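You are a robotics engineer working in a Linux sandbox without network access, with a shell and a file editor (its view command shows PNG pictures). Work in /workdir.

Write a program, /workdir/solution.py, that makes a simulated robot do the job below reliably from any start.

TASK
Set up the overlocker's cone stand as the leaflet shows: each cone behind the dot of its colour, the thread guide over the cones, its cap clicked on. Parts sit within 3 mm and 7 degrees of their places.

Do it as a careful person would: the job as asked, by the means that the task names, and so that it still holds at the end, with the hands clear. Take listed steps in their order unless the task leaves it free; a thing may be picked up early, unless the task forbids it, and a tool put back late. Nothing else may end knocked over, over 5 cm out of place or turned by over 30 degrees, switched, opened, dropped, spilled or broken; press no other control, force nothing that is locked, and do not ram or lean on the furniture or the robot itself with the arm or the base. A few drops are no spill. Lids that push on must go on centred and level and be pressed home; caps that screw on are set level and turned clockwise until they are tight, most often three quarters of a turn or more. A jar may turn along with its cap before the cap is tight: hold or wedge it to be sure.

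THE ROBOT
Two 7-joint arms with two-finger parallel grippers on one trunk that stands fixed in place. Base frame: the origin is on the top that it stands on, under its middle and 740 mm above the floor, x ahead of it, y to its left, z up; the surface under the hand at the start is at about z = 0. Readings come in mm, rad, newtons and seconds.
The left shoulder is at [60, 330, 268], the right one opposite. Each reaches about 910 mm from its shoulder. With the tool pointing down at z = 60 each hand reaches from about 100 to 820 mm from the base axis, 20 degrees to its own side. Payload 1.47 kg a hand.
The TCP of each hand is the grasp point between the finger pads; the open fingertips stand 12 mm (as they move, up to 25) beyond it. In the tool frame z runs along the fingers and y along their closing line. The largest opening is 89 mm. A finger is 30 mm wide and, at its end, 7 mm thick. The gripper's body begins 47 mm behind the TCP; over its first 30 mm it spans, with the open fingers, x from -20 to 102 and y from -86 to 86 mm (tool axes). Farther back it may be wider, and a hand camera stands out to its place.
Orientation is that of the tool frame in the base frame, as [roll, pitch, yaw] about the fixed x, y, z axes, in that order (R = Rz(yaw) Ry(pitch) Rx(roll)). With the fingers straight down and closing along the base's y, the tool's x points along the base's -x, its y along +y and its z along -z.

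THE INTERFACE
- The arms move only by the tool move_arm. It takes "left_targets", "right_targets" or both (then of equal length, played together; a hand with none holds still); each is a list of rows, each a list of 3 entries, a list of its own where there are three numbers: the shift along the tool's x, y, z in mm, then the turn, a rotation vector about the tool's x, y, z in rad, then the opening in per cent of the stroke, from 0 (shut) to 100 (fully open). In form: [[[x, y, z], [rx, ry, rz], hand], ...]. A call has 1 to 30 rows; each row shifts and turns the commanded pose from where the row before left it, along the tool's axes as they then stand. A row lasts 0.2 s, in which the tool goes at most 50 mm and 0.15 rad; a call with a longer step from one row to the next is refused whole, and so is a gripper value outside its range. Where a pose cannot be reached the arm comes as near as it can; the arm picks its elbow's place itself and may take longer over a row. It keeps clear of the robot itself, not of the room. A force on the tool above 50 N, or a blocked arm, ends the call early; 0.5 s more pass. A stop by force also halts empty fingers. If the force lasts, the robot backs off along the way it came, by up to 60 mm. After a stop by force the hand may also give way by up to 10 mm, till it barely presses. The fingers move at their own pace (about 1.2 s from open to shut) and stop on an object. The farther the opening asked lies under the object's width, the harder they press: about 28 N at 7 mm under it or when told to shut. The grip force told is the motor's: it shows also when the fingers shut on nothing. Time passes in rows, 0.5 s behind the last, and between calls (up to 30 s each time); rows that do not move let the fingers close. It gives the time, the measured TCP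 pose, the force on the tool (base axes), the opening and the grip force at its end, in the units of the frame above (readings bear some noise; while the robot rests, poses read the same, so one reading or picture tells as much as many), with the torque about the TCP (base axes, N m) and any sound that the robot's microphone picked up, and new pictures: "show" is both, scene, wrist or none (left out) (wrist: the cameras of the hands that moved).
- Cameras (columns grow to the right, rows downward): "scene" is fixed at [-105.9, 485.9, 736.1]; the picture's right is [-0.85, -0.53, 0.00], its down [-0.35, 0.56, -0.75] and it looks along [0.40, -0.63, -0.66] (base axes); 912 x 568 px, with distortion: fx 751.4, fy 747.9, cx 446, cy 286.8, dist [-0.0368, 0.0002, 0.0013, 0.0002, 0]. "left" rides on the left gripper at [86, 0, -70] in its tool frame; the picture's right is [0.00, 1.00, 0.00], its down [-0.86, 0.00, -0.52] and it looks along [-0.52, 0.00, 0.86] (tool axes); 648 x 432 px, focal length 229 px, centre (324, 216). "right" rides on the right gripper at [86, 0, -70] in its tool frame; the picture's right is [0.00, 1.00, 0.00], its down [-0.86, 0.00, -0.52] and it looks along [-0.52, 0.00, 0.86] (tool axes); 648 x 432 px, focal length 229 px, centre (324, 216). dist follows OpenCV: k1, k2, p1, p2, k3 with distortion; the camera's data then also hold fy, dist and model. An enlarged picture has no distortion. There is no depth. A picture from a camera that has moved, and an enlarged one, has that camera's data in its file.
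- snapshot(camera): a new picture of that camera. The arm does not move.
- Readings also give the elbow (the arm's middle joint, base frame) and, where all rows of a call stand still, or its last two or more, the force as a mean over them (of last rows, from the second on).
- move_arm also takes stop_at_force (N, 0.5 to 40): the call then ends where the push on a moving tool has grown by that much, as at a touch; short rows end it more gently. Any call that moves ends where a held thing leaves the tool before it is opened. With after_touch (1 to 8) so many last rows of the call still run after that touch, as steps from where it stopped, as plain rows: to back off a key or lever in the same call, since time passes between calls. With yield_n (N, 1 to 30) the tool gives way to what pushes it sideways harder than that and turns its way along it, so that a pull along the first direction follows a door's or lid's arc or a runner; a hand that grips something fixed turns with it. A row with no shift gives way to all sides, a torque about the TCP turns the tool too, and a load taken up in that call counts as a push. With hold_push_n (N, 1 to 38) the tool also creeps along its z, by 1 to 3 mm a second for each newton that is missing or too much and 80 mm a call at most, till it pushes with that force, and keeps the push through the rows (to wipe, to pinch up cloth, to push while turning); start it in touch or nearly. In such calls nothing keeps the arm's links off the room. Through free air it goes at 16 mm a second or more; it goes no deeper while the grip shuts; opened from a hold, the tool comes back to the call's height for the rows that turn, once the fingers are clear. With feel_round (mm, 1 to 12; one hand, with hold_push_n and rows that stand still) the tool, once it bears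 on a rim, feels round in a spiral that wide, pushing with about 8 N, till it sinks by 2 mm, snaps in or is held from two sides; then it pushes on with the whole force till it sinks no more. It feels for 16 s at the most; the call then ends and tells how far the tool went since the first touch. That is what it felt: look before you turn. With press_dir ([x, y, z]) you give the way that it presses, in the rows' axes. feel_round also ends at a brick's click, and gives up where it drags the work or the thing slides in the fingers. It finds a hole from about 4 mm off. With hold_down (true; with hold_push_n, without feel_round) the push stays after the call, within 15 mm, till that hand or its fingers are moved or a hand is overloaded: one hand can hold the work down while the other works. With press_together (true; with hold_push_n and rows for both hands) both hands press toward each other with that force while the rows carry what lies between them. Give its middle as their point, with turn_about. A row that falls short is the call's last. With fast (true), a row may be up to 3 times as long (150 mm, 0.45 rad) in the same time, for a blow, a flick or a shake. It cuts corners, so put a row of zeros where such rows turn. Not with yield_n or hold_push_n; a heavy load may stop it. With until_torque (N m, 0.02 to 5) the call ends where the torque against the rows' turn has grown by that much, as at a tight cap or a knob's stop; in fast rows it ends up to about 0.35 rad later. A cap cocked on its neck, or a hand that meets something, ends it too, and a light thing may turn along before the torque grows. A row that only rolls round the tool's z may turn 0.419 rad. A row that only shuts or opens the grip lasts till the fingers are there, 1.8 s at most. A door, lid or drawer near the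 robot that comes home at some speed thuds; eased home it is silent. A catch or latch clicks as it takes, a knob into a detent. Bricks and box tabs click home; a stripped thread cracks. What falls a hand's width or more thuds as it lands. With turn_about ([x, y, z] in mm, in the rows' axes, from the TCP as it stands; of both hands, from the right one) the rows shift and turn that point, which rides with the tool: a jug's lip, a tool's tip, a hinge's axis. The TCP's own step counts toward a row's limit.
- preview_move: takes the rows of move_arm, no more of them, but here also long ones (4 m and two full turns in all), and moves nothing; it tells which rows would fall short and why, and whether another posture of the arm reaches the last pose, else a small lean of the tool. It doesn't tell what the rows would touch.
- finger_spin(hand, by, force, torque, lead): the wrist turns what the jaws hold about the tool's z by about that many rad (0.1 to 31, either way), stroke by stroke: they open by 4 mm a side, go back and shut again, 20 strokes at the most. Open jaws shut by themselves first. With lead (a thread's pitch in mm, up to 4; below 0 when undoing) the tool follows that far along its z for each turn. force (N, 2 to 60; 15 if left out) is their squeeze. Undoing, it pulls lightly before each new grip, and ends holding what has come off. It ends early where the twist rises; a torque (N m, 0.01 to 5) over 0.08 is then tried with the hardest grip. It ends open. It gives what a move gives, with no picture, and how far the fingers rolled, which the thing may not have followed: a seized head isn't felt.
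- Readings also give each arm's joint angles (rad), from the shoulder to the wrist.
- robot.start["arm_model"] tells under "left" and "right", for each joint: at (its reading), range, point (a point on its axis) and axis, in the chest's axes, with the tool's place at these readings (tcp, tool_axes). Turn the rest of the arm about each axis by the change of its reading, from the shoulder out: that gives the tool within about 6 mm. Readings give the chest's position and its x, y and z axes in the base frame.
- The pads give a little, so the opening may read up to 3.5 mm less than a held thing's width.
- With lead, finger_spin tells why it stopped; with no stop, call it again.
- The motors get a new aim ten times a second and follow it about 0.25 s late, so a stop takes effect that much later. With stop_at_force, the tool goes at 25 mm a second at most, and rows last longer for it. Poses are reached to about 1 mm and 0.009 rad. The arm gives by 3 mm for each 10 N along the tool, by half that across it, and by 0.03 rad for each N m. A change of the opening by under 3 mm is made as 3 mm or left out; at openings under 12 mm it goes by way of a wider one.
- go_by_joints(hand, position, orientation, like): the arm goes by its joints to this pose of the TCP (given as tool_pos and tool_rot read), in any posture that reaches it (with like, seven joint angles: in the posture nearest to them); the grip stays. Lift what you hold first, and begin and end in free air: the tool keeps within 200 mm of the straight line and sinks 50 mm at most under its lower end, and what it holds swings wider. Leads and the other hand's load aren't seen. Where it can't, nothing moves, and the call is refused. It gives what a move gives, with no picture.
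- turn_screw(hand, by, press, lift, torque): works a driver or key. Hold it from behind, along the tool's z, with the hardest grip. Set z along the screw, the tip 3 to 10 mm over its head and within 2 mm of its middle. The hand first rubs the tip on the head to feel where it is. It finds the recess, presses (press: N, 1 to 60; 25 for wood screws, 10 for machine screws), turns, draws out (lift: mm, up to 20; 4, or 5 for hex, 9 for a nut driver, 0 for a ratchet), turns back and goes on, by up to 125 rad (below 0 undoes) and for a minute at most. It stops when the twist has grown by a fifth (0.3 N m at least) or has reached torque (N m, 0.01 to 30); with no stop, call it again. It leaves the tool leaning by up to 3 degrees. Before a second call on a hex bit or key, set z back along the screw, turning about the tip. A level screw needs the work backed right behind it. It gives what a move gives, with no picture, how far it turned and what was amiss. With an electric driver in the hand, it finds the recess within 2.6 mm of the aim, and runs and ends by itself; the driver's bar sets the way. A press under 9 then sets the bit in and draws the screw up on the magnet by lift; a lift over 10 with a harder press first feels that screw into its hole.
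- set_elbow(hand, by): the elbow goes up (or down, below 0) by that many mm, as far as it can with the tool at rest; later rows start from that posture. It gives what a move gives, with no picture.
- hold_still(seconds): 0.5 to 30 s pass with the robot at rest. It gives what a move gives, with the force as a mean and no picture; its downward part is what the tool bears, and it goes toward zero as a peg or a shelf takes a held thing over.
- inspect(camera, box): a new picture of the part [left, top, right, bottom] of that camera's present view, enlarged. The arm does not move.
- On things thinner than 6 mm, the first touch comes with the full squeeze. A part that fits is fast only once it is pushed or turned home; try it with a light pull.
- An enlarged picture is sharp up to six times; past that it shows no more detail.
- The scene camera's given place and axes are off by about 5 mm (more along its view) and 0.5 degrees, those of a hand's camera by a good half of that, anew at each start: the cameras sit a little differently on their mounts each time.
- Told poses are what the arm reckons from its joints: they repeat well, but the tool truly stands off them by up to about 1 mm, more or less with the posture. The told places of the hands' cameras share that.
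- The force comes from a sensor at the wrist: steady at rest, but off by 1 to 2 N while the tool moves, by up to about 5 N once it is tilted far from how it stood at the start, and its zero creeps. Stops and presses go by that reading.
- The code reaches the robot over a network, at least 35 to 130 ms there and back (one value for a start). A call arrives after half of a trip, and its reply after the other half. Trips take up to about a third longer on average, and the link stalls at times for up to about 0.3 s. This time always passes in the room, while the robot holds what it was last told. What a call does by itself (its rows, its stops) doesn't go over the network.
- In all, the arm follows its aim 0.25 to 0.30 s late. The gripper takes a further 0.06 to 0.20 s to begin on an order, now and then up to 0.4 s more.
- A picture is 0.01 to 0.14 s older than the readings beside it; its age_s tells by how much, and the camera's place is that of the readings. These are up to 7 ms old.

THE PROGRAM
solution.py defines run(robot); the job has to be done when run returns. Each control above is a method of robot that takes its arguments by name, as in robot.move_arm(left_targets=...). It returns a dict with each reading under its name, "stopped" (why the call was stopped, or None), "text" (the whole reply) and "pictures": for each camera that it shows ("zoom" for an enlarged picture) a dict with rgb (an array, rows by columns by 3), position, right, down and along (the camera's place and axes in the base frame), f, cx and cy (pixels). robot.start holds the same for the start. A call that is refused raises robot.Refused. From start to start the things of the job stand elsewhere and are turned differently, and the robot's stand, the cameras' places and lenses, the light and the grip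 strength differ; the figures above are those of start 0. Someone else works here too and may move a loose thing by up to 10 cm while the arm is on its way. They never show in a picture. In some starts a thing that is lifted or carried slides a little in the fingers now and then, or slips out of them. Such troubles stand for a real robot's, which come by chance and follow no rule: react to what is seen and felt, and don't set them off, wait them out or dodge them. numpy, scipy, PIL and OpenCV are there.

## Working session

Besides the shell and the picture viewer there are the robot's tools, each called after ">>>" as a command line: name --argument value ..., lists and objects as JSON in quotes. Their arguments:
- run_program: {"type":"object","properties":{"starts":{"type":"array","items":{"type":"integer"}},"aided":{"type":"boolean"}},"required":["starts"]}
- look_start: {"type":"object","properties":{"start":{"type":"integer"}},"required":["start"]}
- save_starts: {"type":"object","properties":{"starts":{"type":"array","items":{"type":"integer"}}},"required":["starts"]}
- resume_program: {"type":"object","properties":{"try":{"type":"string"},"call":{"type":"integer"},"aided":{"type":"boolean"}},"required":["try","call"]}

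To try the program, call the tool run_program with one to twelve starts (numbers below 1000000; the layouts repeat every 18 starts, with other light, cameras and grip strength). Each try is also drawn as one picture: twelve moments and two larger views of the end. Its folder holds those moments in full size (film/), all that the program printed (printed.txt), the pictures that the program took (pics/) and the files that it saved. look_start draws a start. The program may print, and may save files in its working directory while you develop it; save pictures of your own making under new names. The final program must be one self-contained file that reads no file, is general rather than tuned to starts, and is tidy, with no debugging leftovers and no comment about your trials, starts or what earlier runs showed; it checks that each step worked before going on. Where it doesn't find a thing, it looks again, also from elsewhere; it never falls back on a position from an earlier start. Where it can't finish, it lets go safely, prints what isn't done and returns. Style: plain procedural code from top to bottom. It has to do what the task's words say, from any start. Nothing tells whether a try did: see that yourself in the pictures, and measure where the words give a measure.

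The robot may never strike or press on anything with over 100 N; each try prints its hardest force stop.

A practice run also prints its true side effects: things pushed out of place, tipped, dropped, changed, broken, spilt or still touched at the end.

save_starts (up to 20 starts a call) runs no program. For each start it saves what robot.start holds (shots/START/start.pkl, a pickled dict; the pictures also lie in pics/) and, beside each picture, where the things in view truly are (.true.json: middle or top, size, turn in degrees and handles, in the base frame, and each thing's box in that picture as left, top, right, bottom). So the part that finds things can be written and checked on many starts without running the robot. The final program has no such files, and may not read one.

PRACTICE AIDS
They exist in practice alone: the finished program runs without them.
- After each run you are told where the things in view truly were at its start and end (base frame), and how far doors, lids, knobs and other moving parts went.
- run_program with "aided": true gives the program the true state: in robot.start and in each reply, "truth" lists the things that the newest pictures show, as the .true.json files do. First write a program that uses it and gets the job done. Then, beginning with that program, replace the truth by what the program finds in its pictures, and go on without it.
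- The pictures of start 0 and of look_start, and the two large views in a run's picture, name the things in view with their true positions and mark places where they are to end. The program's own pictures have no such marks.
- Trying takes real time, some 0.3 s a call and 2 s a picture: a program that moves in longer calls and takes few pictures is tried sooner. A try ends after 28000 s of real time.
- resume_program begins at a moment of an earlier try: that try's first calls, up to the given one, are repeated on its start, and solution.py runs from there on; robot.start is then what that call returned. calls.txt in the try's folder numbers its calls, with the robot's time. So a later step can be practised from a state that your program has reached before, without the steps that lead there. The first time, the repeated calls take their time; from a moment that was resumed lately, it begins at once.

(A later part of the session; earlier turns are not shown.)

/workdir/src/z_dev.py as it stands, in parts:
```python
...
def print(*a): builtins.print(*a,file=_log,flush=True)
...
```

>>> run_program --starts '[91,93,97,95,94,96,100,103]' --aided true

```text
start 91: the program ran to its end; ended at 1007 s after 676 calls; force stops 0; side effects: none; picture: runs/029_start91/film.png
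truly, at the start (base frame, mm): spool pin middle [182.0, 173.0, 59.0], turned -90.0 degrees; cone holder middle [282.0, -415.0, 28.0], turned -90.0 degrees; yellow overlock cone middle [372.0, 45.0, 65.0], turned -90.0 degrees; spool pin middle [182.0, 121.0, 59.0], turned -90.0 degrees; felt cushion middle [190.0, -503.0, 14.0], turned -90.0 degrees; cone holder middle [276.0, -621.0, 28.0], turned -75.0 degrees; green overlock cone middle [272.0, 145.0, 65.0], turned -90.0 degrees; spool pin middle [182.0, 69.0, 59.0], turned -90.0 degrees; cone holder middle [390.0, -382.0, 28.0], turned -23.0 degrees; blue overlock cone middle [383.0, 143.0, 65.0], turned -63.0 degrees; spool pin middle [182.0, 17.0, 59.0], turned -90.0 degrees; felt cushion middle [314.0, -515.0, 14.0], turned 109.0 degrees; cone holder middle [414.0, -514.0, 28.0], turned -49.0 degrees; red overlock cone middle [272.0, 45.0, 65.0], turned -90.0 degrees; thick mast middle [357.0, -35.0, 92.0], turned -90.0 degrees; thin mast middle [307.0, -355.0, 66.0], turned -90.0 degrees
truly, at the end (base frame, mm): spool pin middle [207.0, -86.0, 63.0], turned -170.0 degrees; felt cushion middle [206.0, -238.0, 36.0], turned 165.0 degrees; cone holder middle [282.0, -415.0, 28.0], turned -90.0 degrees; yellow overlock cone middle [372.0, 45.0, 65.0], turned -90.0 degrees; spool pin middle [207.0, -162.0, 63.0], turned -46.0 degrees; felt cushion middle [206.0, -162.0, 36.0], turned -142.0 degrees; cone holder middle [276.0, -621.0, 28.0], turned -75.0 degrees; green overlock cone middle [272.0, 145.0, 65.0], turned -90.0 degrees; spool pin middle [205.0, -236.0, 63.0], turned -111.0 degrees; felt cushion middle [207.0, -314.0, 36.0], turned 141.0 degrees; cone holder middle [390.0, -382.0, 28.0], turned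 -23.0 degrees; blue overlock cone middle [383.0, 143.0, 65.0], turned -63.0 degrees; spool pin middle [207.0, -314.0, 63.0], turned 60.0 degrees; felt cushion middle [271.0, -240.0, 31.0], turned 15.0 degrees; cone holder middle [414.0, -514.0, 28.0], turned -49.0 degrees; red overlock cone middle [272.0, 45.0, 65.0], turned -90.0 degrees

start 93: the program ran to its end; ended at 730 s after 578 calls; force stops 0; side effects: none; picture: runs/029_start93/film.png
truly, at the start (base frame, mm): spool pin middle [232.0, 173.0, 59.0], turned -90.0 degrees; felt cushion middle [253.0, -477.0, 14.0], turned -4.0 degrees; cone holder middle [326.0, -431.0, 28.0], turned -76.0 degrees; yellow overlock cone middle [422.0, 45.0, 65.0], turned -90.0 degrees; spool pin middle [232.0, 121.0, 59.0], turned -90.0 degrees; felt cushion middle [126.0, -497.0, 5.0], turned -77.0 degrees; cone holder middle [332.0, -591.0, 28.0], turned -90.0 degrees; green overlock cone middle [322.0, 145.0, 65.0], turned -90.0 degrees; spool pin middle [232.0, 69.0, 59.0], turned -90.0 degrees; cone holder middle [404.0, -428.0, 28.0], turned 45.0 degrees; blue overlock cone middle [422.0, 145.0, 65.0], turned -90.0 degrees; spool pin middle [232.0, 17.0, 59.0], turned -90.0 degrees; felt cushion middle [332.0, -503.0, 14.0], turned -90.0 degrees; cone holder middle [400.0, -528.0, 28.0], turned -68.0 degrees; red overlock cone middle [322.0, 45.0, 65.0], turned -90.0 degrees; thick mast middle [407.0, -35.0, 92.0], turned -90.0 degrees
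truly, at the end (base frame, mm): spool pin middle [257.0, -86.0, 63.0], turned 177.0 degrees; felt cushion middle [325.0, -333.0, 27.0], turned 164.0 degrees; cone holder middle [326.0, -431.0, 28.0], turned -76.0 degrees; yellow overlock cone middle [422.0, 45.0, 65.0], turned -90.0 degrees; spool pin middle [257.0, -162.0, 63.0], turned -101.0 degrees; felt cushion middle [258.0, -368.0, 27.0], turned -17.0 degrees; cone holder middle [332.0, -591.0, 28.0], turned -90.0 degrees; green overlock cone middle [322.0, 145.0, 65.0], turned -90.0 degrees; spool pin middle [258.0, -238.0, 63.0], turned 111.0 degrees; felt cushion middle [258.0, -314.0, 36.0], turned 167.0 degrees; cone holder middle [404.0, -428.0, 28.0], turned 45.0 degrees; blue overlock cone middle [422.0, 145.0, 65.0], turned -90.0 degrees; spool pin middle [257.0, -314.0, 63.0], turned -114.0 degrees; felt cushion middle [218.0, -174.0, 36.0], turned 58.0 degrees; cone holder middle [400.0, -528.0, 28.0], turned -68.0 degrees; red overlock cone middle [322.0, 45.0, 65.0], turned -90.0 degrees

start 97: the program ran to its end; ended at 1631 s after 1186 calls; force stops 0; side effects: none; picture: runs/029_start97/film.png
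truly, at the start (base frame, mm): spool pin middle [232.0, 173.0, 59.0], turned -90.0 degrees; felt cushion middle [178.0, -425.0, 11.0], turned -57.0 degrees; cone holder middle [332.0, -415.0, 28.0], turned -90.0 degrees; yellow overlock cone middle [422.0, 45.0, 65.0], turned -90.0 degrees; spool pin middle [232.0, 121.0, 59.0], turned -90.0 degrees; felt cushion middle [146.0, -518.0, 5.0], turned -70.0 degrees; cone holder middle [321.0, -572.0, 28.0], turned -46.0 degrees; green overlock cone middle [322.0, 145.0, 65.0], turned -90.0 degrees; spool pin middle [232.0, 69.0, 59.0], turned -90.0 degrees; felt cushion middle [176.0, -621.0, 11.0], turned 134.0 degrees; cone holder middle [424.0, -415.0, 28.0], turned -90.0 degrees; blue overlock cone middle [420.0, 125.0, 65.0], turned -94.0 degrees; spool pin middle [232.0, 17.0, 59.0], turned -90.0 degrees; felt cushion middle [325.0, -489.0, 14.0], turned -156.0 degrees; cone holder middle [466.0, -546.0, 28.0], turned 105.0 degrees; red overlock cone middle [322.0, 45.0, 65.0], turned -90.0 degrees
truly, at the end (base frame, mm): spool pin middle [257.0, -86.0, 63.0], turned -156.0 degrees; felt cushion middle [231.0, -431.0, 14.0], turned -126.0 degrees; cone holder middle [332.0, -415.0, 28.0], turned -90.0 degrees; yellow overlock cone middle [422.0, 45.0, 65.0], turned -90.0 degrees; spool pin middle [257.0, -162.0, 63.0], turned -112.0 degrees; felt cushion middle [257.0, -314.0, 36.0], turned 78.0 degrees; cone holder middle [321.0, -572.0, 28.0], turned -46.0 degrees; green overlock cone middle [322.0, 145.0, 65.0], turned -90.0 degrees; spool pin middle [257.0, -238.0, 63.0], turned 130.0 degrees; felt cushion middle [246.0, -192.0, 41.0], turned 168.0 degrees; cone holder middle [424.0, -415.0, 28.0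], turned -90.0 degrees; blue overlock cone middle [420.0, 125.0, 65.0], turned -94.0 degrees; spool pin middle [257.0, -314.0, 63.0], turned -120.0 degrees; felt cushion middle [257.0, -239.0, 36.0], turned -178.0 degrees; cone holder middle [466.0, -546.0, 28.0], turned 105.0 degrees; red overlock cone middle [322.0, 45.0, 65.0], turned -90.0 degrees

start 95: the program ran to its end; ended at 1681 s after 1420 calls; force stops 5, the hardest at 54 N; side effects: none; picture: runs/029_start95/film.png
truly, at the start (base frame, mm): spool pin middle [232.0, 173.0, 59.0], turned -90.0 degrees; felt cushion middle [115.0, -435.0, 5.0], turned 23.0 degrees; cone holder middle [312.0, -435.0, 28.0], turned 71.0 degrees; yellow overlock cone middle [408.0, 34.0, 65.0], turned -123.0 degrees; spool pin middle [232.0, 121.0, 59.0], turned -90.0 degrees; felt cushion middle [239.0, -612.0, 14.0], turned 158.0 degrees; cone holder middle [332.0, -591.0, 28.0], turned -90.0 degrees; green overlock cone middle [322.0, 145.0, 65.0], turned -90.0 degrees; spool pin middle [232.0, 69.0, 59.0], turned -90.0 degrees; felt cushion middle [37.0, -571.0, 5.0], turned 167.0 degrees; cone holder middle [424.0, -391.0, 28.0], turned 176.0 degrees; blue overlock cone middle [437.0, 136.0, 65.0], turned 14.0 degrees; spool pin middle [232.0, 17.0, 59.0], turned -90.0 degrees; felt cushion middle [350.0, -523.0, 14.0], turned -77.0 degrees; cone holder middle [415.0, -639.0, 26.0], turned 83.0 degrees; red overlock cone middle [322.0, 45.0, 65.0], turned -90.0 degrees
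truly, at the end (base frame, mm): spool pin middle [257.0, -86.0, 63.0], turned 180.0 degrees; felt cushion middle [257.0, -162.0, 36.0], turned -94.0 degrees; cone holder middle [312.0, -435.0, 28.0], turned 71.0 degrees; spool pin middle [257.0, -162.0, 63.0], turned -70.0 degrees; felt cushion middle [257.0, -315.0, 36.0], turned -111.0 degrees; cone holder middle [332.0, -591.0, 28.0], turned -90.0 degrees; green overlock cone middle [322.0, 145.0, 65.0], turned -90.0 degrees; spool pin middle [257.0, -238.0, 63.0], turned -61.0 degrees; felt cushion middle [257.0, -85.0, 36.0], turned 45.0 degrees; cone holder middle [424.0, -391.0, 28.0], turned 176.0 degrees; blue overlock cone middle [437.0, 136.0, 65.0], turned 14.0 degrees; spool pin middle [257.0, -314.0, 63.0], turned -119.0 degrees; felt cushion middle [257.0, -238.0, 36.0], turned -139.0 degrees; cone holder middle [415.0, -639.0, 26.0], turned 82.0 degrees; thick mast middle [306.0, -199.0, 100.0], turned -90.0 degrees; thin mast middle [302.0, -198.0, 212.0], turned -90.0 degrees

start 94: the program ran to its end; ended at 812 s after 564 calls; force stops 0; side effects: none; picture: runs/029_start94/film.png
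truly, at the start (base frame, mm): spool pin middle [232.0, 173.0, 59.0], turned -90.0 degrees; felt cushion middle [235.0, -445.0, 14.0], turned 106.0 degrees; cone holder middle [329.0, -436.0, 28.0], turned 113.0 degrees; yellow overlock cone middle [422.0, 45.0, 65.0], turned -90.0 degrees; spool pin middle [232.0, 121.0, 59.0], turned -90.0 degrees; felt cushion middle [109.0, -513.0, 5.0], turned -170.0 degrees; cone holder middle [371.0, -597.0, 28.0], turned -26.0 degrees; green overlock cone middle [322.0, 145.0, 65.0], turned -90.0 degrees; spool pin middle [232.0, 69.0, 59.0], turned -90.0 degrees; felt cushion middle [251.0, -528.0, 14.0], turned -153.0 degrees; cone holder middle [406.0, -438.0, 28.0], turned -163.0 degrees; blue overlock cone middle [422.0, 145.0, 65.0], turned -90.0 degrees; spool pin middle [232.0, 17.0, 59.0], turned -90.0 degrees; felt cushion middle [346.0, -510.0, 14.0], turned 15.0 degrees; cone holder middle [484.0, -617.0, 25.0], turned -88.0 degrees; red overlock cone middle [322.0, 45.0, 65.0], turned -90.0 degrees
truly, at the end (base frame, mm): spool pin middle [257.0, -86.0, 63.0], turned -89.0 degrees; felt cushion middle [258.0, -313.0, 36.0], turned -116.0 degrees; cone holder middle [329.0, -436.0, 28.0], turned 113.0 degrees; yellow overlock cone middle [422.0, 45.0, 65.0], turned -90.0 degrees; spool pin middle [258.0, -162.0, 63.0], turned -90.0 degrees; felt cushion middle [258.0, -86.0, 36.0], turned 32.0 degrees; cone holder middle [371.0, -597.0, 28.0], turned -26.0 degrees; green overlock cone middle [322.0, 145.0, 65.0], turned -90.0 degrees; spool pin middle [257.0, -238.0, 63.0], turned 121.0 degrees; felt cushion middle [258.0, -238.0, 36.0], turned -39.0 degrees; cone holder middle [406.0, -438.0, 28.0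], turned -163.0 degrees; blue overlock cone middle [422.0, 145.0, 65.0], turned -90.0 degrees; spool pin middle [257.0, -314.0, 63.0], turned -119.0 degrees; felt cushion middle [257.0, -162.0, 36.0], turned 101.0 degrees; cone holder middle [484.0, -617.0, 25.0], turned -87.0 degrees; red overlock cone middle [322.0, 45.0, 65.0], turned -90.0 degrees

start 96: the program ran to its end; ended at 1943 s after 1548 calls; force stops 0; side effects: none; picture: runs/029_start96/film.png
truly, at the start (base frame, mm): spool pin middle [232.0, 373.0, 59.0], turned -90.0 degrees; cone holder middle [377.0, -218.0, 28.0], turned 78.0 degrees; yellow overlock cone middle [422.0, 245.0, 65.0], turned -90.0 degrees; spool pin middle [232.0, 321.0, 59.0], turned -90.0 degrees; felt cushion middle [240.0, -303.0, 14.0], turned -90.0 degrees; cone holder middle [350.0, -329.0, 28.0], turned -143.0 degrees; green overlock cone middle [322.0, 345.0, 65.0], turned -90.0 degrees; spool pin middle [232.0, 269.0, 59.0], turned -90.0 degrees; felt cushion middle [272.0, -425.0, 14.0], turned -118.0 degrees; cone holder middle [441.0, -209.0, 28.0], turned -94.0 degrees; blue overlock cone middle [436.0, 333.0, 65.0], turned 116.0 degrees; spool pin middle [232.0, 217.0, 59.0], turned -90.0 degrees; felt cushion middle [479.0, -372.0, 12.0], turned 89.0 degrees; cone holder middle [424.0, -303.0, 28.0], turned -90.0 degrees; red overlock cone middle [322.0, 245.0, 65.0], turned -90.0 degrees; thick mast middle [407.0, 165.0, 92.0], turned -90.0 degrees
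truly, at the end (base frame, mm): spool pin middle [257.0, 38.0, 63.0], turned -151.0 degrees; felt cushion middle [256.0, -38.0, 36.0], turned 73.0 degrees; cone holder middle [377.0, -218.0, 28.0], turned 78.0 degrees; yellow overlock cone middle [422.0, 245.0, 65.0], turned -90.0 degrees; spool pin middle [257.0, -38.0, 63.0], turned 135.0 degrees; felt cushion middle [257.0, -114.0, 36.0], turned 79.0 degrees; cone holder middle [350.0, -329.0, 28.0], turned -143.0 degrees; green overlock cone middle [322.0, 345.0, 65.0], turned -90.0 degrees; spool pin middle [257.0, 114.0, 63.0], turned -112.0 degrees; felt cushion middle [257.0, 114.0, 36.0], turned 160.0 degrees; cone holder middle [441.0, -209.0, 28.0], turned -94.0 degrees; blue overlock cone middle [436.0, 333.0, 65.0], turned 116.0 degrees; spool pin middle [257.0, -114.0, 63.0], turned 123.0 degrees; felt cushion middle [257.0, 37.0, 36.0], turned 29.0 degrees; cone holder middle [424.0, -303.0, 28.0], turned -90.0 degrees; red overlock cone middle [322.0, 245.0, 65.0], turned -90.0 degrees

start 100: the program ran to its end; ended at 1549 s after 1093 calls; force stops 0; side effects: none; picture: runs/029_start100/film.png
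truly, at the start (base frame, mm): spool pin middle [232.0, 173.0, 59.0], turned -90.0 degrees; felt cushion middle [205.0, -431.0, 14.0], turned 176.0 degrees; cone holder middle [332.0, -415.0, 28.0], turned -90.0 degrees; yellow overlock cone middle [422.0, 45.0, 65.0], turned -90.0 degrees; spool pin middle [232.0, 121.0, 59.0], turned -90.0 degrees; felt cushion middle [136.0, -597.0, 5.0], turned -119.0 degrees; cone holder middle [486.0, -595.0, 25.0], turned -20.0 degrees; green overlock cone middle [331.0, 144.0, 65.0], turned 0.0 degrees; spool pin middle [232.0, 69.0, 59.0], turned -90.0 degrees; cone holder middle [410.0, -436.0, 28.0], turned -64.0 degrees; blue overlock cone middle [407.0, 121.0, 65.0], turned 178.0 degrees; spool pin middle [232.0, 17.0, 59.0], turned -90.0 degrees; felt cushion middle [336.0, -640.0, 12.0], turned -145.0 degrees; cone holder middle [326.0, -490.0, 28.0], turned 168.0 degrees; red overlock cone middle [322.0, 45.0, 65.0], turned -90.0 degrees; thick mast middle [407.0, -35.0, 92.0], turned -90.0 degrees
truly, at the end (base frame, mm): spool pin middle [257.0, -86.0, 63.0], turned -120.0 degrees; felt cushion middle [148.0, -375.0, 5.0], turned -65.0 degrees; cone holder middle [332.0, -415.0, 28.0], turned -90.0 degrees; yellow overlock cone middle [422.0, 45.0, 65.0], turned -90.0 degrees; spool pin middle [257.0, -238.0, 63.0], turned -179.0 degrees; felt cushion middle [136.0, -597.0, 5.0], turned -119.0 degrees; cone holder middle [486.0, -595.0, 24.0], turned -20.0 degrees; green overlock cone middle [331.0, 144.0, 65.0], turned 0.0 degrees; spool pin middle [257.0, -162.0, 63.0], turned -161.0 degrees; felt cushion middle [283.0, -273.0, 36.0], turned 156.0 degrees; cone holder middle [410.0, -436.0, 28.0], turned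 -64.0 degrees; blue overlock cone middle [407.0, 121.0, 65.0], turned 178.0 degrees; spool pin middle [257.0, -314.0, 63.0], turned -120.0 degrees; felt cushion middle [336.0, -640.0, 11.0], turned -145.0 degrees; cone holder middle [326.0, -490.0, 28.0], turned 168.0 degrees; red overlock cone middle [322.0, 45.0, 65.0], turned -90.0 degrees

start 103: the program ran to its end; ended at 1011 s after 711 calls; force stops 0; side effects: none; picture: runs/029_start103/film.png
truly, at the start (base frame, mm): spool pin middle [232.0, 173.0, 59.0], turned -90.0 degrees; cone holder middle [419.0, -374.0, 28.0], turned -5.0 degrees; yellow overlock cone middle [406.0, 39.0, 65.0], turned 3.0 degrees; spool pin middle [232.0, 121.0, 59.0], turned -90.0 degrees; felt cushion middle [275.0, -583.0, 14.0], turned 19.0 degrees; cone holder middle [364.0, -598.0, 28.0], turned -86.0 degrees; green overlock cone middle [322.0, 145.0, 65.0], turned -90.0 degrees; spool pin middle [232.0, 69.0, 59.0], turned -90.0 degrees; cone holder middle [414.0, -433.0, 28.0], turned 90.0 degrees; blue overlock cone middle [422.0, 145.0, 65.0], turned -90.0 degrees; spool pin middle [232.0, 17.0, 59.0], turned -90.0 degrees; felt cushion middle [320.0, -479.0, 14.0], turned -157.0 degrees; cone holder middle [410.0, -532.0, 28.0], turned -162.0 degrees; red overlock cone middle [322.0, 45.0, 65.0], turned -90.0 degrees; thick mast middle [407.0, -35.0, 92.0], turned -90.0 degrees; thin mast middle [357.0, -355.0, 66.0], turned -90.0 degrees
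truly, at the end (base frame, mm): spool pin middle [257.0, -86.0, 63.0], turned -90.0 degrees; felt cushion middle [144.0, -204.0, 27.0], turned 91.0 degrees; cone holder middle [419.0, -374.0, 28.0], turned -5.0 degrees; yellow overlock cone middle [406.0, 39.0, 65.0], turned 3.0 degrees; spool pin middle [102.0, -206.0, 16.0], turned -178.0 degrees; felt cushion middle [257.0, -240.0, 36.0], turned -138.0 degrees; cone holder middle [364.0, -598.0, 28.0], turned -86.0 degrees; green overlock cone middle [322.0, 145.0, 65.0], turned -90.0 degrees; spool pin middle [-12.0, -124.0, 4.0], turned -35.0 degrees; felt cushion middle [257.0, -314.0, 36.0], turned -177.0 degrees; cone holder middle [414.0, -433.0, 28.0], turned 90.0 degrees; blue overlock cone middle [422.0, 145.0, 65.0], turned -90.0 degrees; spool pin middle [257.0, -314.0, 63.0], turned -120.0 degrees; felt cushion middle [254.0, -219.0, 46.0], turned 80.0 degrees; cone holder middle [410.0, -532.0, 28.0], turned -162.0 degrees; red overlock cone middle [322.0, 45.0, 65.0], turned -90.0 degrees
```

```bash
cd /workdir && cat > dev/lg.sh <<'EOF'
#!/bin/bash
# lg.sh DIR FROM-PATTERN [lines] [width]
grep -v '^   #' /workdir/runs/$1/log.txt | sed -n "/$2/,\$p" | grep -v 'measure_seat\|measure_grip\|look_again \[[0-9]*s\] $\|REFUSED' | sed 's/ d \[[^]]*\] r \[[^]]*\]//; s/toollean/tl/; s/flip False //; s/flip True/FL/; s/  */ /g; s/measure_//' | cut -c1-${4:-190} | head -${3:-40}
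EOF
chmod +x dev/lg.sh; dev/lg.sh 029_start103 '== felt 0' 45; echo; dev/lg.sh 029_start91 '== felt 3' 22; echo; dev/lg.sh 029_start94 '== felt 3' 22
```

```text
== felt 0 real 535 cpu 62
 take felt(120,-592,5) s0.61 right cost 11 FL put tl 0.00 pitch -0.00
 v023 loose [0s] felt(119,-593,5) s0.65 True ERR [0.1 1.4 0.1] tilt 0/0
 v026 sits [0s] felt(256,-314,35) s0.72 True ERR [-0.9 -0.2 -0.9] tilt 0/0 TRUE [257, -314, 36]
== felt 1 real 609 cpu 62
 take felt(276,-582,14) s0.60 right cost 16 FL put tl 0.00 pitch -0.00
 v028 loose [0s] felt(274,-582,14) s0.63 True ERR [-0.6 0.6 -0.2] tilt 0/0
INJECTED DROP ('felt', 1) way [ 373. -449.2 252.8]
felt 2: it slipped out of the fingers
 v029 look_around [4s] +felt(334,-426,14) s0.50 TRUE (101, -436, 5)/0 (333, -426, 14)/0 (320, -479, 14)/0
 take felt(320,-479,14) s0.58 right cost 22 FL put tl 0.01 pitch -0.00
 v031 loose [0s] felt(319,-479,14) s0.69 True ERR [-0.9 -0.1 -0.2] tilt 0/0
INJECTED DROP ('felt', 1) seat [ 262.9 -221.7 232.8]
felt 2: it slipped out of the fingers
 v032 look_around [6s] +felt(279,-199,46) L0.44 s0.51 TRUE (101, -436, 5)/0 (333, -426, 14)/0 (278, -199, 47)/153
 DRAG felt(279,-199,46) L0.44 s0.51
 v033 loose [0s] felt(278,-199,47) L0.47 s0.73 True ERR [-0.3 0.1 -0.5] tilt 27/153
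 v034 loose [1s] felt(277,-199,45) L0.40 s0.58 True ERR [-0.6 -0.2 -2. ] tilt 23/153
 dragged True
 DRAG felt(277,-199,45) L0.40 s0.58
 v035 loose [0s] felt(278,-199,47) L0.47 s0.73 True ERR [-0. -0.3 -0.5] tilt 27/153
 v036 loose [1s] felt(283,-199,53) s0.37 False ERR [-0.9 -0.3 3.8] tilt 2/147
 dragged True
 take felt(334,-426,14) s0.50 right cost 24 FL put tl 0.00 pitch -0.00
 v038 loose [0s] felt(333,-426,14) s0.65 True ERR [-0.4 -0.2 -0.3] tilt 0/0
 v041 sits [0s] felt(256,-238,35) s0.32 False ERR [ -0.4 0.6 -10.7] tilt 0/13 TRUE [256, -239, 46]
felt 2: it does not sit in its place
 v042 look_around [5s] +felt(256,-239,40) L0.18 s0.46 TRUE (101, -436, 5)/0 (256, -239, 46)/13 (285, -195, 51)/143
 take felt(256,-239,40) L0.18 s0.46 right cost 19 FL put tl 0.18 pitch -0.00
 v043 look_again [2s] +felt(286,-195,47) L0.50 s0.37
 v044 loose [1s] felt(255,-242,44) L0.34 s0.57 True ERR [-1.3 -3. -2.2] tilt 20/13
 take felt(255,-242,44) L0.34 s0.57 right cost 65 FL stop [ 230.9 -429. 8.6] L0.0 tl 0.30 pitch 0.55
 v046 loose [1s] felt(256,-239,44) L0.34 s0.54 True ERR [ 0.1 0.5 -2.2] tilt 20/13
 DRAG felt(286,-195,47) L0.50 s0.37
 v048 loose [0s] felt(285,-195,49) L0.61 s0.71 True ERR [ 0.2 -0.7 -0.8] tilt 35/145
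 v049 loose [2s] felt(282,-196,45) L0.34 s0.38 False ERR [-4.4 -0.9 -4.7] tilt 19/144
 dragged True
 take felt(231,-429,14) s0.45 right cost -4 FL put tl 0.00 pitch -0.00
 v051 loose [0s] felt(230,-428,14) s0.67 True ERR [-0.7 0.7 -0.3] tilt 0/0
felt 2: it slipped out of the fingers
 v052 look_around [6s] +felt(232,-428,14) s0.49 TRUE (101, -436, 5)/0 (231, -428, 14)/0 (286, -195, 50)/144
 take felt(232,-428,14) s0.49 right cost -5 FL put tl 0.01 pitch -0.00
 v054 loose [0s] felt(230,-428,14) s0.67 True ERR [-0.7 -0.1 -0.2] tilt 0/0
 v057 sits [0s] felt(257,-239,35) s0.67 True ERR [-0.2 -0.3 -0.8] tilt 0/0 TRUE [257, -239, 36]
== felt 2 real 1146 cpu 103

== felt 3 real 1358 cpu 131
 DRAG felt(272,-246,22) L0.35 s0.36
 v071 loose [1s] felt(272,-246,28) L0.65 s0.21 False ERR [ 0.8 -5.6 -2.6] tilt 37/133
 dragged True
 v072 survey [5s] TRUE (271, -240, 31)/133
 v073 survey [5s] TRUE (271, -240, 31)/133
 v074 survey [6s] TRUE (271, -240, 31)/133
 v075 survey [4s] TRUE (271, -240, 31)/133
Not done: felt 4, thick mast 1, thin mast 1, guide 1, cap 1

== felt 3 real 1114 cpu 71
 take felt(298,-592,14) s0.45 right cost 10 put tl 0.00 pitch -0.00
 v056 loose [0s] felt(296,-591,14) s0.63 True ERR [-0.6 0.6 -0.2] tilt 0/180
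 v059 sits [0s] felt(257,-86,37) s0.70 True ERR [-0.6 0.1 0.5] tilt 1/180 TRUE [258, -86, 36]
== thick mast 0 real 1185 cpu 71
 take thick mast(407,-35,76) s0.55 right cost 2 put tl 0.00 pitch -0.00
 v060 look_again [0s] -cone/y(422,44,60) s0.59
 v061 loose [0s] thick mast(407,-34,76) s0.77 True
 v066 sits [0s] thick mast(307,-199,85) s0.76 True
== thin mast 0 real 1238 cpu 72
 take thin mast(357,-354,52) s0.44 right cost 4 put tl 0.00 pitch -0.00
 v067 look_again [5s] +thin mast(290,-262,38) L1.54 s0.44
 v068 loose [0s] thin mast(358,-355,52) s0.74 True
 v073 sits [0s] thin mast(307,-200,198) s0.74 True
== guide 0 real 1285 cpu 77
 take guide(387,-200,25) s0.63 right cost 21 put tl 0.01 pitch -0.00
 v075 loose [0s] guide(387,-199,26) s0.81 True
 v078 sits [0s] guide(252,-200,244) L0.10 s0.77 True
== cap 0 real 1325 cpu 78
 take cap(443,-564,19) s0.59 right cost 6 put tl 0.00 pitch -0.00
 v080 loose [1s] cap(443,-564,19) s0.60 True
 v081 loose [1s] cap(444,-563,19) s0.60 True
```

```bash
cd /workdir && for s in 91 93 97 100; do echo "##### $s"; dev/lg.sh 029_start$s 'INJECTED' 200 150 | grep -v 'sits.*True\| take.* put \|loose.*tilt 0/0\|loose.*tilt 0/180\|^==\|slipped\|dragged' | head -24; done
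```

```text
##### 91
INJECTED DROP ('felt', 0) way [ 234.7 -378.7 254.1]
 v029 look_around [5s] -felt(-68,3,11) L0.25 s0.56 +felt(14,-531,5) s0.68 +felt(228,-379,14) s0.44 TRUE (170, -639, 12)/15 (227, -379, 14)/0 (11, -532
 v036 loose [0s] felt(316,-515,14) s0.61 True ERR [ 1.9 -0.4 0.1] tilt 1/0
INJECTED DROP ('felt', 1) seat [ 221.5 -235.6 234.1]
 v037 look_around [4s] TRUE (170, -639, 12)/15 (227, -379, 14)/0 (271, -239, 32)/132
 v039 loose [0s] felt(171,-640,12) L0.28 s0.61 True ERR [ 1.1 -1. 0. ] tilt 16/15
 take felt(228,-379,14) s0.44 right cost 81 stop [ 181.2 -429.8 8.7] L0.0 tl 0.55 pitch -0.55
 v048 look_around [4s] +felt(182,-430,14) s0.54 TRUE (181, -430, 14)/0 (271, -239, 32)/132
 v051 look_again [2s] +felt(272,-246,22) L0.35 s0.36
 v052 loose [0s] felt(182,-431,14) s0.64 True ERR [ 1.4 -0.9 -0. ] tilt 1/0
INJECTED DROP ('felt', 2) seat [ 215.5 -184.7 234.1]
 v053 look_around [6s] +felt(216,-195,41) L0.22 s0.50 TRUE (216, -195, 42)/167 (271, -239, 32)/132
 DRAG felt(216,-195,41) L0.22 s0.50
 v054 loose [1s] felt(217,-194,41) L0.22 s0.57 True ERR [ 0.7 1. -1. ] tilt 12/167
 v055 loose [1s] felt(198,-193,41) L0.22 s0.55 True ERR [ 0.8 1.6 -0.9] tilt 13/167
 take felt(198,-193,41) L0.22 s0.55 right cost 74 FL stop [ 181.2 -429.8 8.7] L0.0 tl 0.51 pitch 0.30
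 v057 loose [0s] felt(198,-194,41) L0.22 s0.63 True ERR [ 0.6 0.7 -0.8] tilt 13/167
 v059 loose [0s] felt(198,-194,42) L0.25 s0.62 True ERR [ 1. 0.9 -0.3] tilt 14/167
felt 3: the fingers met something on the way down
 v060 look_around [2s] TRUE (197, -195, 42)/167 (271, -239, 31)/132
 v062 loose [0s] felt(198,-194,42) L0.25 s0.60 True ERR [ 1.2 0.5 -0.2] tilt 14/167
 take felt(198,-194,42) L0.25 s0.60 right cost 73 FL stop [ 181.2 -429.8 8.7] L0.0 tl 0.10 pitch 0.30
 v064 loose [0s] felt(199,-193,41) L0.23 s0.58 True ERR [ 1.6 1.7 -0.7] tilt 13/167
 DRAG felt(272,-246,22) L0.35 s0.36
##### 93
INJECTED DROP ('felt', 0) way [ 269. -370.2 253.4]
 v027 look_around [6s] +felt(258,-367,28) L0.61 s0.47 TRUE (253, -477, 14)/0 (258, -367, 27)/33 (109, -623, 5)/0 (332, -503, 14)/0
 v029 loose [1s] felt(253,-476,14) s0.58 True ERR [ 0.2 0.5 -0. ] tilt 1/0
INJECTED DROP ('felt', 0) seat [ 271. -326.4 233.4]
 v030 look_around [6s] TRUE (325, -333, 27)/33 (258, -368, 27)/32 (109, -623, 5)/0 (332, -503, 14)/0
 v032 loose [0s] felt(109,-623,6) s0.61 True ERR [-0.2 -0.1 0.6] tilt 1/0
 v034 loose [0s] felt(109,-623,6) s0.58 True ERR [-0.3 -0.2 0.6] tilt 1/0
 v038 look_again [1s] +felt(324,-332,31) L0.44 s0.47
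INJECTED DROP ('felt', 1) seat [ 242.5 -215.7 233.4]
 v040 look_around [4s] +felt(219,-174,36) s0.56 TRUE (325, -333, 27)/33 (258, -368, 27)/32 (218, -174, 36)/180
 v042 loose [0s] felt(218,-174,38) s0.62 True ERR [ 0.1 -0.4 1.5] tilt 2/180
 v044 loose [2s] felt(217,-173,37) s0.53 True ERR [-1.2 1. 0.5] tilt 1/180
 v046 loose [0s] felt(218,-175,38) s0.61 True ERR [-0.4 -0.7 1.7] tilt 3/180
 v050 loose [0s] felt(218,-175,38) s0.62 True ERR [-0.1 -0.6 1.6] tilt 3/180
 v052 loose [2s] felt(216,-173,37) s0.53 True ERR [-1.6 0.7 0.5] tilt 1/180
 v054 loose [0s] felt(218,-175,38) s0.62 True ERR [-0.3 -0.7 1.6] tilt 3/180
 v058 loose [0s] felt(218,-175,38) s0.62 True ERR [-0. -0.7 1.6] tilt 3/180
 v062 loose [0s] felt(218,-174,38) s0.62 True ERR [ 0. -0.5 1.6] tilt 3/180
 v064 loose [1s] felt(218,-174,37) s0.58 True ERR [0. 0. 1.1] tilt 3/180
 v066 loose [0s] felt(217,-175,38) s0.61 True ERR [-0.6 -0.5 1.6] tilt 2/180
 v070 loose [0s] felt(218,-175,38) s0.62 True ERR [-0.1 -0.8 1.6] tilt 2/180
 v074 loose [0s] felt(218,-175,38) s0.60 True ERR [-0.1 -0.7 1.6] tilt 2/180
 v078 loose [0s] felt(218,-175,38) s0.62 True ERR [-0.1 -0.7 1.7] tilt 3/180
 v082 loose [0s] felt(218,-175,38) s0.62 True ERR [ 0.1 -0.6 1.5] tilt 2/180
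##### 97
INJECTED DROP ('felt', 0) way [ 204.9 -451.6 253.5]
 v041 look_around [5s] +felt(217,-455,21) L0.31 s0.43 TRUE (178, -425, 11)/13 (216, -454, 20)/14 (176, -621, 11)/13 (325, -489, 14)/0
 v043 loose [1s] felt(217,-454,20) L0.24 s0.58 True ERR [ 0.5 -0.1 -0.2] tilt 14/14
 v053 loose [0s] felt(176,-621,10) L0.21 s0.63 True ERR [-0.3 -0.4 -0.8] tilt 12/13
INJECTED DROP ('felt', 2) seat [ 262.7 -180. 233.5]
 v054 look_around [5s] +felt(267,-193,42) L0.25 s0.48 TRUE (177, -425, 11)/13 (266, -193, 42)/167
 DRAG felt(267,-193,42) L0.25 s0.48
 v055 loose [2s] felt(266,-193,42) L0.24 s0.51 True ERR [0.4 0.1 0.2] tilt 14/167
 v056 loose [1s] felt(255,-190,43) L0.27 s0.42 True ERR [-1.7 1.7 1.1] tilt 16/167
 take felt(255,-190,43) L0.27 s0.42 right cost 82 FL stop [ 230. -528.2 8.8] L0.0 tl 0.06 pitch 0.30
 v058 loose [1s] felt(257,-191,41) L0.21 s0.53 True ERR [ 0.4 0.6 -0.6] tilt 12/167
felt 3: the fingers met something on the way down
 v059 look_around [1s] TRUE (177, -425, 11)/13 (257, -192, 42)/167
 take felt(257,-191,41) L0.21 s0.53 right cost 85 stop [ 364.8 -496.2 8.8] L0.0 tl 0.20 pitch 0.30
 v061 loose [1s] felt(257,-192,41) L0.21 s0.46 True ERR [ 0.5 0.1 -0.6] tilt 12/167
felt 3: the fingers did not close on it as they should
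 v062 look_around [1s] TRUE (177, -425, 11)/13 (258, -193, 42)/167
 take felt(257,-192,41) L0.21 s0.46 right cost 88 stop [ 364.8 -496.2 8.8] L0.0 tl 0.47 pitch -0.30
 v064 loose [0s] felt(259,-193,41) L0.21 s0.65 True ERR [ 0.8 -0. -0.6] tilt 12/167
felt 3: the fingers met something on the way down
 v065 look_around [1s] TRUE (177, -425, 11)/13 (258, -193, 42)/167
 take felt(259,-193,41) L0.21 s0.65 right cost 94 FL stop [ 230. -528.2 8.8] L0.0 tl 0.47 pitch 0.30
 v067 loose [0s] felt(258,-193,41) L0.21 s0.62 True ERR [-0.4 -0.5 -0.5] tilt 12/167
felt 3: the fingers met something on the way down
##### 100
INJECTED DROP ('felt', 0) way [ 234.3 -403.7 253.8]
 v076 look_around [2s] +felt(148,-376,5) s0.55 TRUE (148, -375, 5)/180 (136, -597, 5)/0 (28, -537, 5)/0 (336, -640, 12)/15
INJECTED DROP ('felt', 0) seat [ 258.9 -292.4 233.8]
 v079 look_around [1s] +felt(257,-274,36) s0.58 TRUE (148, -375, 5)/180 (136, -597, 5)/0 (257, -273, 36)/180 (336, -640, 12)/15
 DRAG felt(257,-274,36) s0.58
 DRAG felt(264,-274,35) s0.76
 DRAG felt(272,-275,35) s0.77
 DRAG felt(274,-275,35) s0.73
 DRAG felt(276,-275,35) s0.74
 DRAG felt(277,-275,35) s0.74
 DRAG felt(278,-275,35) s0.75
 DRAG felt(278,-275,35) s0.75
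 DRAG felt(278,-275,35) s0.75
 DRAG felt(279,-275,35) s0.74
 DRAG felt(280,-275,35) s0.74
 DRAG felt(280,-275,35) s0.74
 DRAG felt(281,-274,35) s0.74
 DRAG felt(281,-274,35) s0.73
 DRAG felt(281,-274,35) s0.73
 DRAG felt(281,-274,35) s0.74
 DRAG felt(281,-274,35) s0.74
 DRAG felt(281,-274,35) s0.74
 DRAG felt(281,-275,35) s0.74
 DRAG felt(281,-275,35) s0.73
```

```bash
cd /workdir && for s in 95 96; do echo "##### $s"; dev/lg.sh 029_start$s 'INJECTED' 300 150 | grep -v 'sits.*True\| take.* put \|loose.*tilt 0/0\|loose.*tilt 0/180\|slipped\|dragged' | uniq | head -44; done; tail -3 runs/029_start94/log.txt | cut -c1-200
```

```text
##### 95
INJECTED DROP ('felt', 0) seat [ 268.7 -324.1 233.4]
 v034 look_around [5s] +felt(341,-377,27) L0.56 s0.32 TRUE (115, -435, 5)/0 (239, -612, 14)/0 (340, -379, 30)/44 (350, -523, 14)/0
== felt 1 real 846 cpu 74
== felt 2 real 894 cpu 75
 v046 loose [0s] felt(339,-379,31) L0.78 s0.63 True ERR [-0.6 -0.1 0.5] tilt 45/44
 v048 loose [0s] felt(339,-379,30) L0.77 s0.63 True ERR [-0.8 -0.2 0.5] tilt 44/44
INJECTED DROP ('felt', 2) way [ 332.3 -366.1 253.4]
 v049 look_around [5s] +felt(311,-342,27) L0.57 s0.45 TRUE (115, -435, 5)/0 (310, -342, 27)/149
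 v051 loose [0s] felt(310,-342,27) L0.56 s0.60 True ERR [ 0.3 0.1 -0.2] tilt 32/149
felt 3: the hand met something on its way
 v052 look_around [0s] TRUE (115, -435, 5)/0 (310, -342, 27)/149
 v054 loose [0s] felt(310,-342,27) L0.55 s0.59 True ERR [ 0.2 0.1 -0.4] tilt 32/149
felt 3: the hand met something on its way
 v055 look_around [0s] TRUE (115, -435, 5)/0 (310, -342, 27)/149
 take felt(115,-434,5) s0.64 right cost 36 stop [ 230.4 -461.5 8.7] L0.0 tl 0.56 pitch -0.55
== felt 3 real 1097 cpu 84
 v065 loose [0s] felt(310,-342,27) L0.55 s0.60 True ERR [ 0.3 -0.1 -0.4] tilt 31/149
felt 4: the hand met something on its way
 v066 look_around [0s] TRUE (310, -342, 27)/149
 v068 loose [0s] felt(311,-342,27) L0.55 s0.59 True ERR [ 0.5 -0. -0.5] tilt 31/149
felt 4: the hand met something on its way
 v069 look_around [0s] TRUE (310, -342, 27)/149
 v071 loose [0s] felt(310,-342,27) L0.55 s0.59 True ERR [ 0.3 0.1 -0.5] tilt 31/149
felt 4: the hand met something on its way
 v072 look_around [0s] TRUE (310, -342, 27)/149
 take felt(310,-342,27) L0.55 s0.59 right cost 72 stop [ 230.4 -428.9 8.7] L0.0 tl 0.19 pitch 0.55
 v074 loose [1s] felt(312,-342,26) L0.38 s0.56 True ERR [ 1.7 -0.4 -0.8] tilt 22/149
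 v076 loose [0s] felt(310,-342,27) L0.55 s0.64 True ERR [ 0.3 -0.1 -0.4] tilt 32/149
 take felt(310,-342,27) L0.55 s0.64 right cost 72 stop [ 230.4 -428.9 8.7] L0.0 tl 0.19 pitch 0.55
 v078 loose [1s] felt(310,-342,27) L0.55 s0.51 True ERR [ 0.3 -0.3 -0.4] tilt 32/149
INJECTED DROP ('felt', 3) seat [ 262.8 -126. 233.4]
 v082 look_around [4s] +felt(247,-120,42) L0.18 s0.51 TRUE (247, -119, 42)/166
 v084 loose [0s] felt(247,-120,42) L0.19 s0.57 True ERR [ 0.3 -0.7 -0.1] tilt 11/166
felt 4: the fingers met something on the way down
 v085 look_around [0s] TRUE (247, -119, 42)/166
 v087 loose [0s] felt(247,-120,43) L0.26 s0.64 True ERR [ 0.4 -1.1 1.2] tilt 15/166
felt 4: the fingers met something on the way down
 v088 look_around [0s] TRUE (247, -119, 42)/166
 v090 loose [0s] felt(246,-120,43) L0.25 s0.60 True ERR [-0.5 -0.8 1.1] tilt 15/166
felt 4: the fingers met something on the way down
 v091 look_around [1s] TRUE (247, -119, 42)/166
 v093 loose [0s] felt(247,-120,43) L0.25 s0.62 True ERR [-0.3 -0.6 1.1] tilt 14/166
felt 4: the fingers met something on the way down
 v094 look_around [1s] TRUE (247, -119, 42)/166
##### 96
INJECTED DROP ('felt', 0) seat [ 269.1 -131.2 233.3]
 v051 look_around [5s] +felt(279,-143,35) s0.51 TRUE (279, -143, 36)/180 (240, -303, 14)/0 (272, -425, 14)/0 (479, -372, 12)/16
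 take felt(279,-143,35) s0.51 right cost 93 stop [ 230.2 -227.8 8.8] L0.0 tl 0.30 pitch 0.30
 v056 loose [0s] felt(240,-303,14) s0.62 True ERR [ 0.3 -0.2 0. ] tilt 1/0
== felt 1 real 1220 cpu 167
INJECTED DROP ('felt', 1) seat [268.5 -84.3 233.3]
 v062 look_around [5s] +felt(271,-76,42) L0.20 s0.51 TRUE (271, -76, 42)/166 (272, -425, 14)/0 (480, -372, 12)/16
 v064 loose [0s] felt(271,-76,42) L0.26 s0.68 True ERR [-0.2 0.4 -0. ] tilt 15/166
== felt 2 real 1320 cpu 174
 v069 loose [0s] felt(479,-373,12) L0.30 s0.68 True ERR [-0.6 -0.6 0.4] tilt 17/16
INJECTED DROP ('felt', 2) way [381. -88.4 253.3]
 v070 look_around [4s] +felt(392,-88,37) L0.18 s0.49 TRUE (272, -425, 14)/0 (392, -87, 36)/0
INJECTED DROP ('felt', 2) seat [262.5 4.4 233.3]
 v073 look_around [2s] +felt(263,6,41) L0.18 s0.55 TRUE (272, -425, 14)/0 (263, 6, 42)/13
 DRAG felt(263,6,41) L0.18 s0.55
 v074 loose [0s] felt(263,6,41) L0.19 s0.59 True ERR [ 0.4 0.1 -0.9] tilt 11/13
 v075 loose [1s] felt(247,7,42) L0.19 s0.57 True ERR [ 0.4 -0.9 -0.1] tilt 11/13
 v077 loose [0s] felt(247,7,42) L0.23 s0.72 True ERR [ 0.1 -0.8 -0.1] tilt 13/13
felt 3: the fingers met something on the way down
 v078 look_around [1s] TRUE (272, -425, 14)/0 (247, 8, 42)/13
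 v080 loose [0s] felt(247,7,42) L0.23 s0.67 True ERR [ 0.1 -0.6 -0.1] tilt 13/13
felt 3: the fingers met something on the way down
 v081 look_around [1s] TRUE (272, -425, 14)/0 (247, 8, 42)/13
 v083 loose [0s] felt(247,7,42) L0.24 s0.62 True ERR [-0.2 -0.8 0. ] tilt 14/13
felt 3: the fingers met something on the way down
 v084 look_around [1s] TRUE (272, -425, 14)/0 (247, 8, 42)/13
 v086 loose [0s] felt(247,7,42) L0.24 s0.65 True ERR [-0.2 -0.6 0.1] tilt 14/13
#739 preview left hand would fall short: row 5 (row 5: joint 1, 7 at its end (1 is at the shoulder); short by 40.0 mm and 0.0 rad; another posture of 
 v089 loose [0s] felt(247,7,42) L0.24 s0.68 True ERR [ 0.1 -0.8 0. ] tilt 14/13
felt 3: the fingers met something on the way down
 v090 look_around [1s] TRUE (272, -425, 14)/0 (247, 8, 42)/13
 v092 loose [0s] felt(247,8,42) L0.24 s0.65 True ERR [-0.4 -0.5 0.1] tilt 14/13
 v094 loose [0s] felt(247,7,42) L0.24 s0.63 True ERR [-0.3 -0.8 0.1] tilt 14/13
 v096 loose [0s] felt(247,7,42) L0.24 s0.65 True ERR [ 0. -0.9 0.1] tilt 14/13
felt 3: the fingers met something on the way down
 v097 look_around [0s] TRUE (272, -425, 14)/0 (247, 8, 42)/13
 v099 loose [0s] felt(247,7,42) L0.24 s0.68 True ERR [ 0.1 -0.9 0. ] tilt 14/13
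felt 3: the fingers met something on the way down
 v100 look_around [0s] TRUE (272, -425, 14)/0 (247, 8, 42)/13
 v102 loose [0s] felt(247,8,42) L0.23 s0.65 True ERR [ 0.1 -0.3 -0.1] tilt 13/13
felt 3: the fingers met something on the way down
 v103 look_around [1s] TRUE (272, -425, 14)/0 (247, 8, 42)/13
 v105 loose [0s] felt(247,8,42) L0.24 s0.63 True ERR [-0.3 -0.4 0. ] tilt 14/13
felt 3: the fingers met something on the way down
   #563 809s r J [ 392.7 -471.9  344. ] F [ 0.2 -0.2 -0.3] w 42.0 0.0  [-0.4 -0.4 -0.   2.1 -0.   1.4 -1.8]  
   #564 812s r J [ 181.7 -762.7  329.7] F [ 0.1 -0.3 -0.4] w 42.0 0.0  [-1.2 -0.1 -0.1  1.9 -0.   1.4 -1.6]  
The cone stand is set up.
```

```bash
cd /workdir && cat > tmp/a.py <<'EOF'
import glob,re,numpy as np,collections
S=collections.defaultdict(list); N=collections.Counter(); L=collections.defaultdict(list); per=collections.defaultdict(list)
for f in sorted(glob.glob('runs/02[1-9]_*/log.txt')):
    kind=None; first=False; inj=False
    for l in open(f):
        if l.startswith('=='): kind=l.split(' real')[0][3:-2]
        if l.startswith(' take'): first=True
        if 'INJECTED' in l: inj=True
        if 'slipped out' in l:
            if not inj: L[kind].append(f[5:17]); per[f[5:17]].append(kind+' LOST')
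            inj=False
        m=re.search(r'measure_grip \[\d+s\] d \[([^]]*)\]',l)
        if m:
            d=np.array(m.group(1).split(),float); N[kind]+=first
            if first and np.linalg.norm(d)>3.2: S[kind].append(tuple(d)); per[f[5:17]].append('%s %s'%(kind,d))
            first=False
for k in N: print(k,N[k],'lost',len(L[k]),[x for x in L[k] if '029' in x])
for k,v in per.items(): print(k,'; '.join(v)[:230])
EOF
python3 tmp/a.py; grep -B4 "felt 2: it slipped" runs/029_start103/log.txt | cut -c1-150 | tail -6
```

```text
pin 151 lost 1 ['029_start93/']
felt 169 lost 23 ['029_start103', '029_start103', '029_start103', '029_start103', '029_start91/', '029_start97/']
holder 71 lost 0 []
cone 59 lost 1 []
thick mast 17 lost 0 []
thin mast 20 lost 0 []
guide 15 lost 1 []
cap 15 lost 0 []
021_start48/ felt [ 2.4 -0.  -7. ]; felt [ 2.5  0.1 -7.1]; felt [ 2.2  0.  -3.2]; felt [ 1.8  0.1 -7.8]; felt [  3.9   0.1 -10.1]; felt [ 1.   0.1 -6.6]
021_start49/ felt [ 2.8 -0.2 -7.3]; felt [ 4.4 -0.1 -8.6]; felt [ 2.2 -0.4 -7.6]
021_start51/ pin [ 6.3  0.1 -4.5]; pin [ 7.2 -0.2 -0.8]
021_start52/ felt [ 1.6 -0.4 -9.1]
021_start53/ pin [-1.  -0.  -8.4]; felt [ 2.3 -0.2 -6.6]; felt [ 5.1  0.3 -9.7]; felt LOST; felt [ 2.4 -0.1 -8. ]
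022_start54/ pin [ 0.6 -0.1 -6.5]; pin [ 1.5  0.3 -5.4]; felt LOST; felt LOST; felt LOST; holder [-0.2 -0.2 -4. ]
022_start56/ felt LOST; felt LOST; felt LOST; felt [-0.1 -0.3 -4.8]; felt LOST; felt LOST
022_start57/ felt LOST; felt LOST
025_start63/ thick mast [ 1.1  0.  -3.2]
025_start64/ felt LOST
025_start65/ holder [-0.4 -0.5 -4.6]; holder [-0.2 -0.1 -4.4]
025_start68/ felt LOST; felt LOST; holder [ 1.2 -0.3 -5. ]; guide LOST
025_start69/ cap [ 1.9  0.2 -3.6]
025_start72/ holder [ 1.8 -0.  -4.3]; holder [ 0.8 -0.4 -4.4]; cone LOST; cap [ 1.2  0.4 -3.5]
025_start73/ pin [-0.1  0.3  3.6]; felt LOST; felt LOST; felt [-0.2 -0.4 -4.6]; cone [ 1.3 -0.1 -5.7]; thin mast [-3.5 -0.1 12. ]
027_start74/ cone [ 1.1  0.  -3.8]; cone [ 1.6  0.8 -2.7]
027_start75/ holder [ 0.3 -0.3  3.5]
027_start76/ holder [ 1.1 -0.2 -6. ]
027_start77/ felt LOST
027_start78/ holder [ 0.2 -0.4 -3.9]; cone [ 1.5  0.1 -3.3]
027_start79/ felt [ 0.8 -0.  -4.1]; felt [ 0.6 -0.5 -4. ]; felt [ 2.6  0.1 -3.2]; felt [ 2.5 -0.1 -3.7]; holder [ 1.1  0.3 -3.7]; holder [ 2.4  0.2 -2.6]; cap [-1.6  0.  -5.4]
027_start80/ felt [-0.1  0.1 -3.7]; holder [ 1.5 -0.3 -3.3]; cone [ 0.6 -0.2 -7.6]
027_start83/ cone [ 2.7  1.  -1.5]
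029_start103 felt [ 3.3 -0.6  2.7]; felt LOST; felt LOST; felt LOST; felt LOST
029_start91/ felt [ 0.3 -0.2 -3.2]; felt LOST
029_start93/ pin [  1.5  -0.4 -10.3]; pin LOST; pin [ 1.4 -0.6 -3.6]; felt [ 1.2 -0.1 -3.6]
029_start96/ pin [ 1.4 -0.6 -6.5]; felt [ 1.5 -0.4 -4.6]; thick mast [ 1.   0.1 -3.1]
029_start97/ felt [ 1.6  0.8 -4.5]; felt LOST
--
   #388 584s r m [ 230.3 -428.    52.9] F [ 0.2 -1.   0.1] w 68.0 0.0    
   #389 586s r m [ 230.5 -428.5   31.5] F [-0.2 -0.3  0.3] w 68.0 0.1 [6]   
   #390 587s r m [ 230.7 -428.    32.2] F [-0.8  0.8  8.3] w 47.6 16.5    
   #392 590s r m [ 230.2 -427.7   46.5] F [-0.2 -0.2  0.5] w 48.4 0.1 [12]  stopped in row 4 (right hand): the held thing left the tool; the commanded
felt 2: it slipped out of the fingers
```

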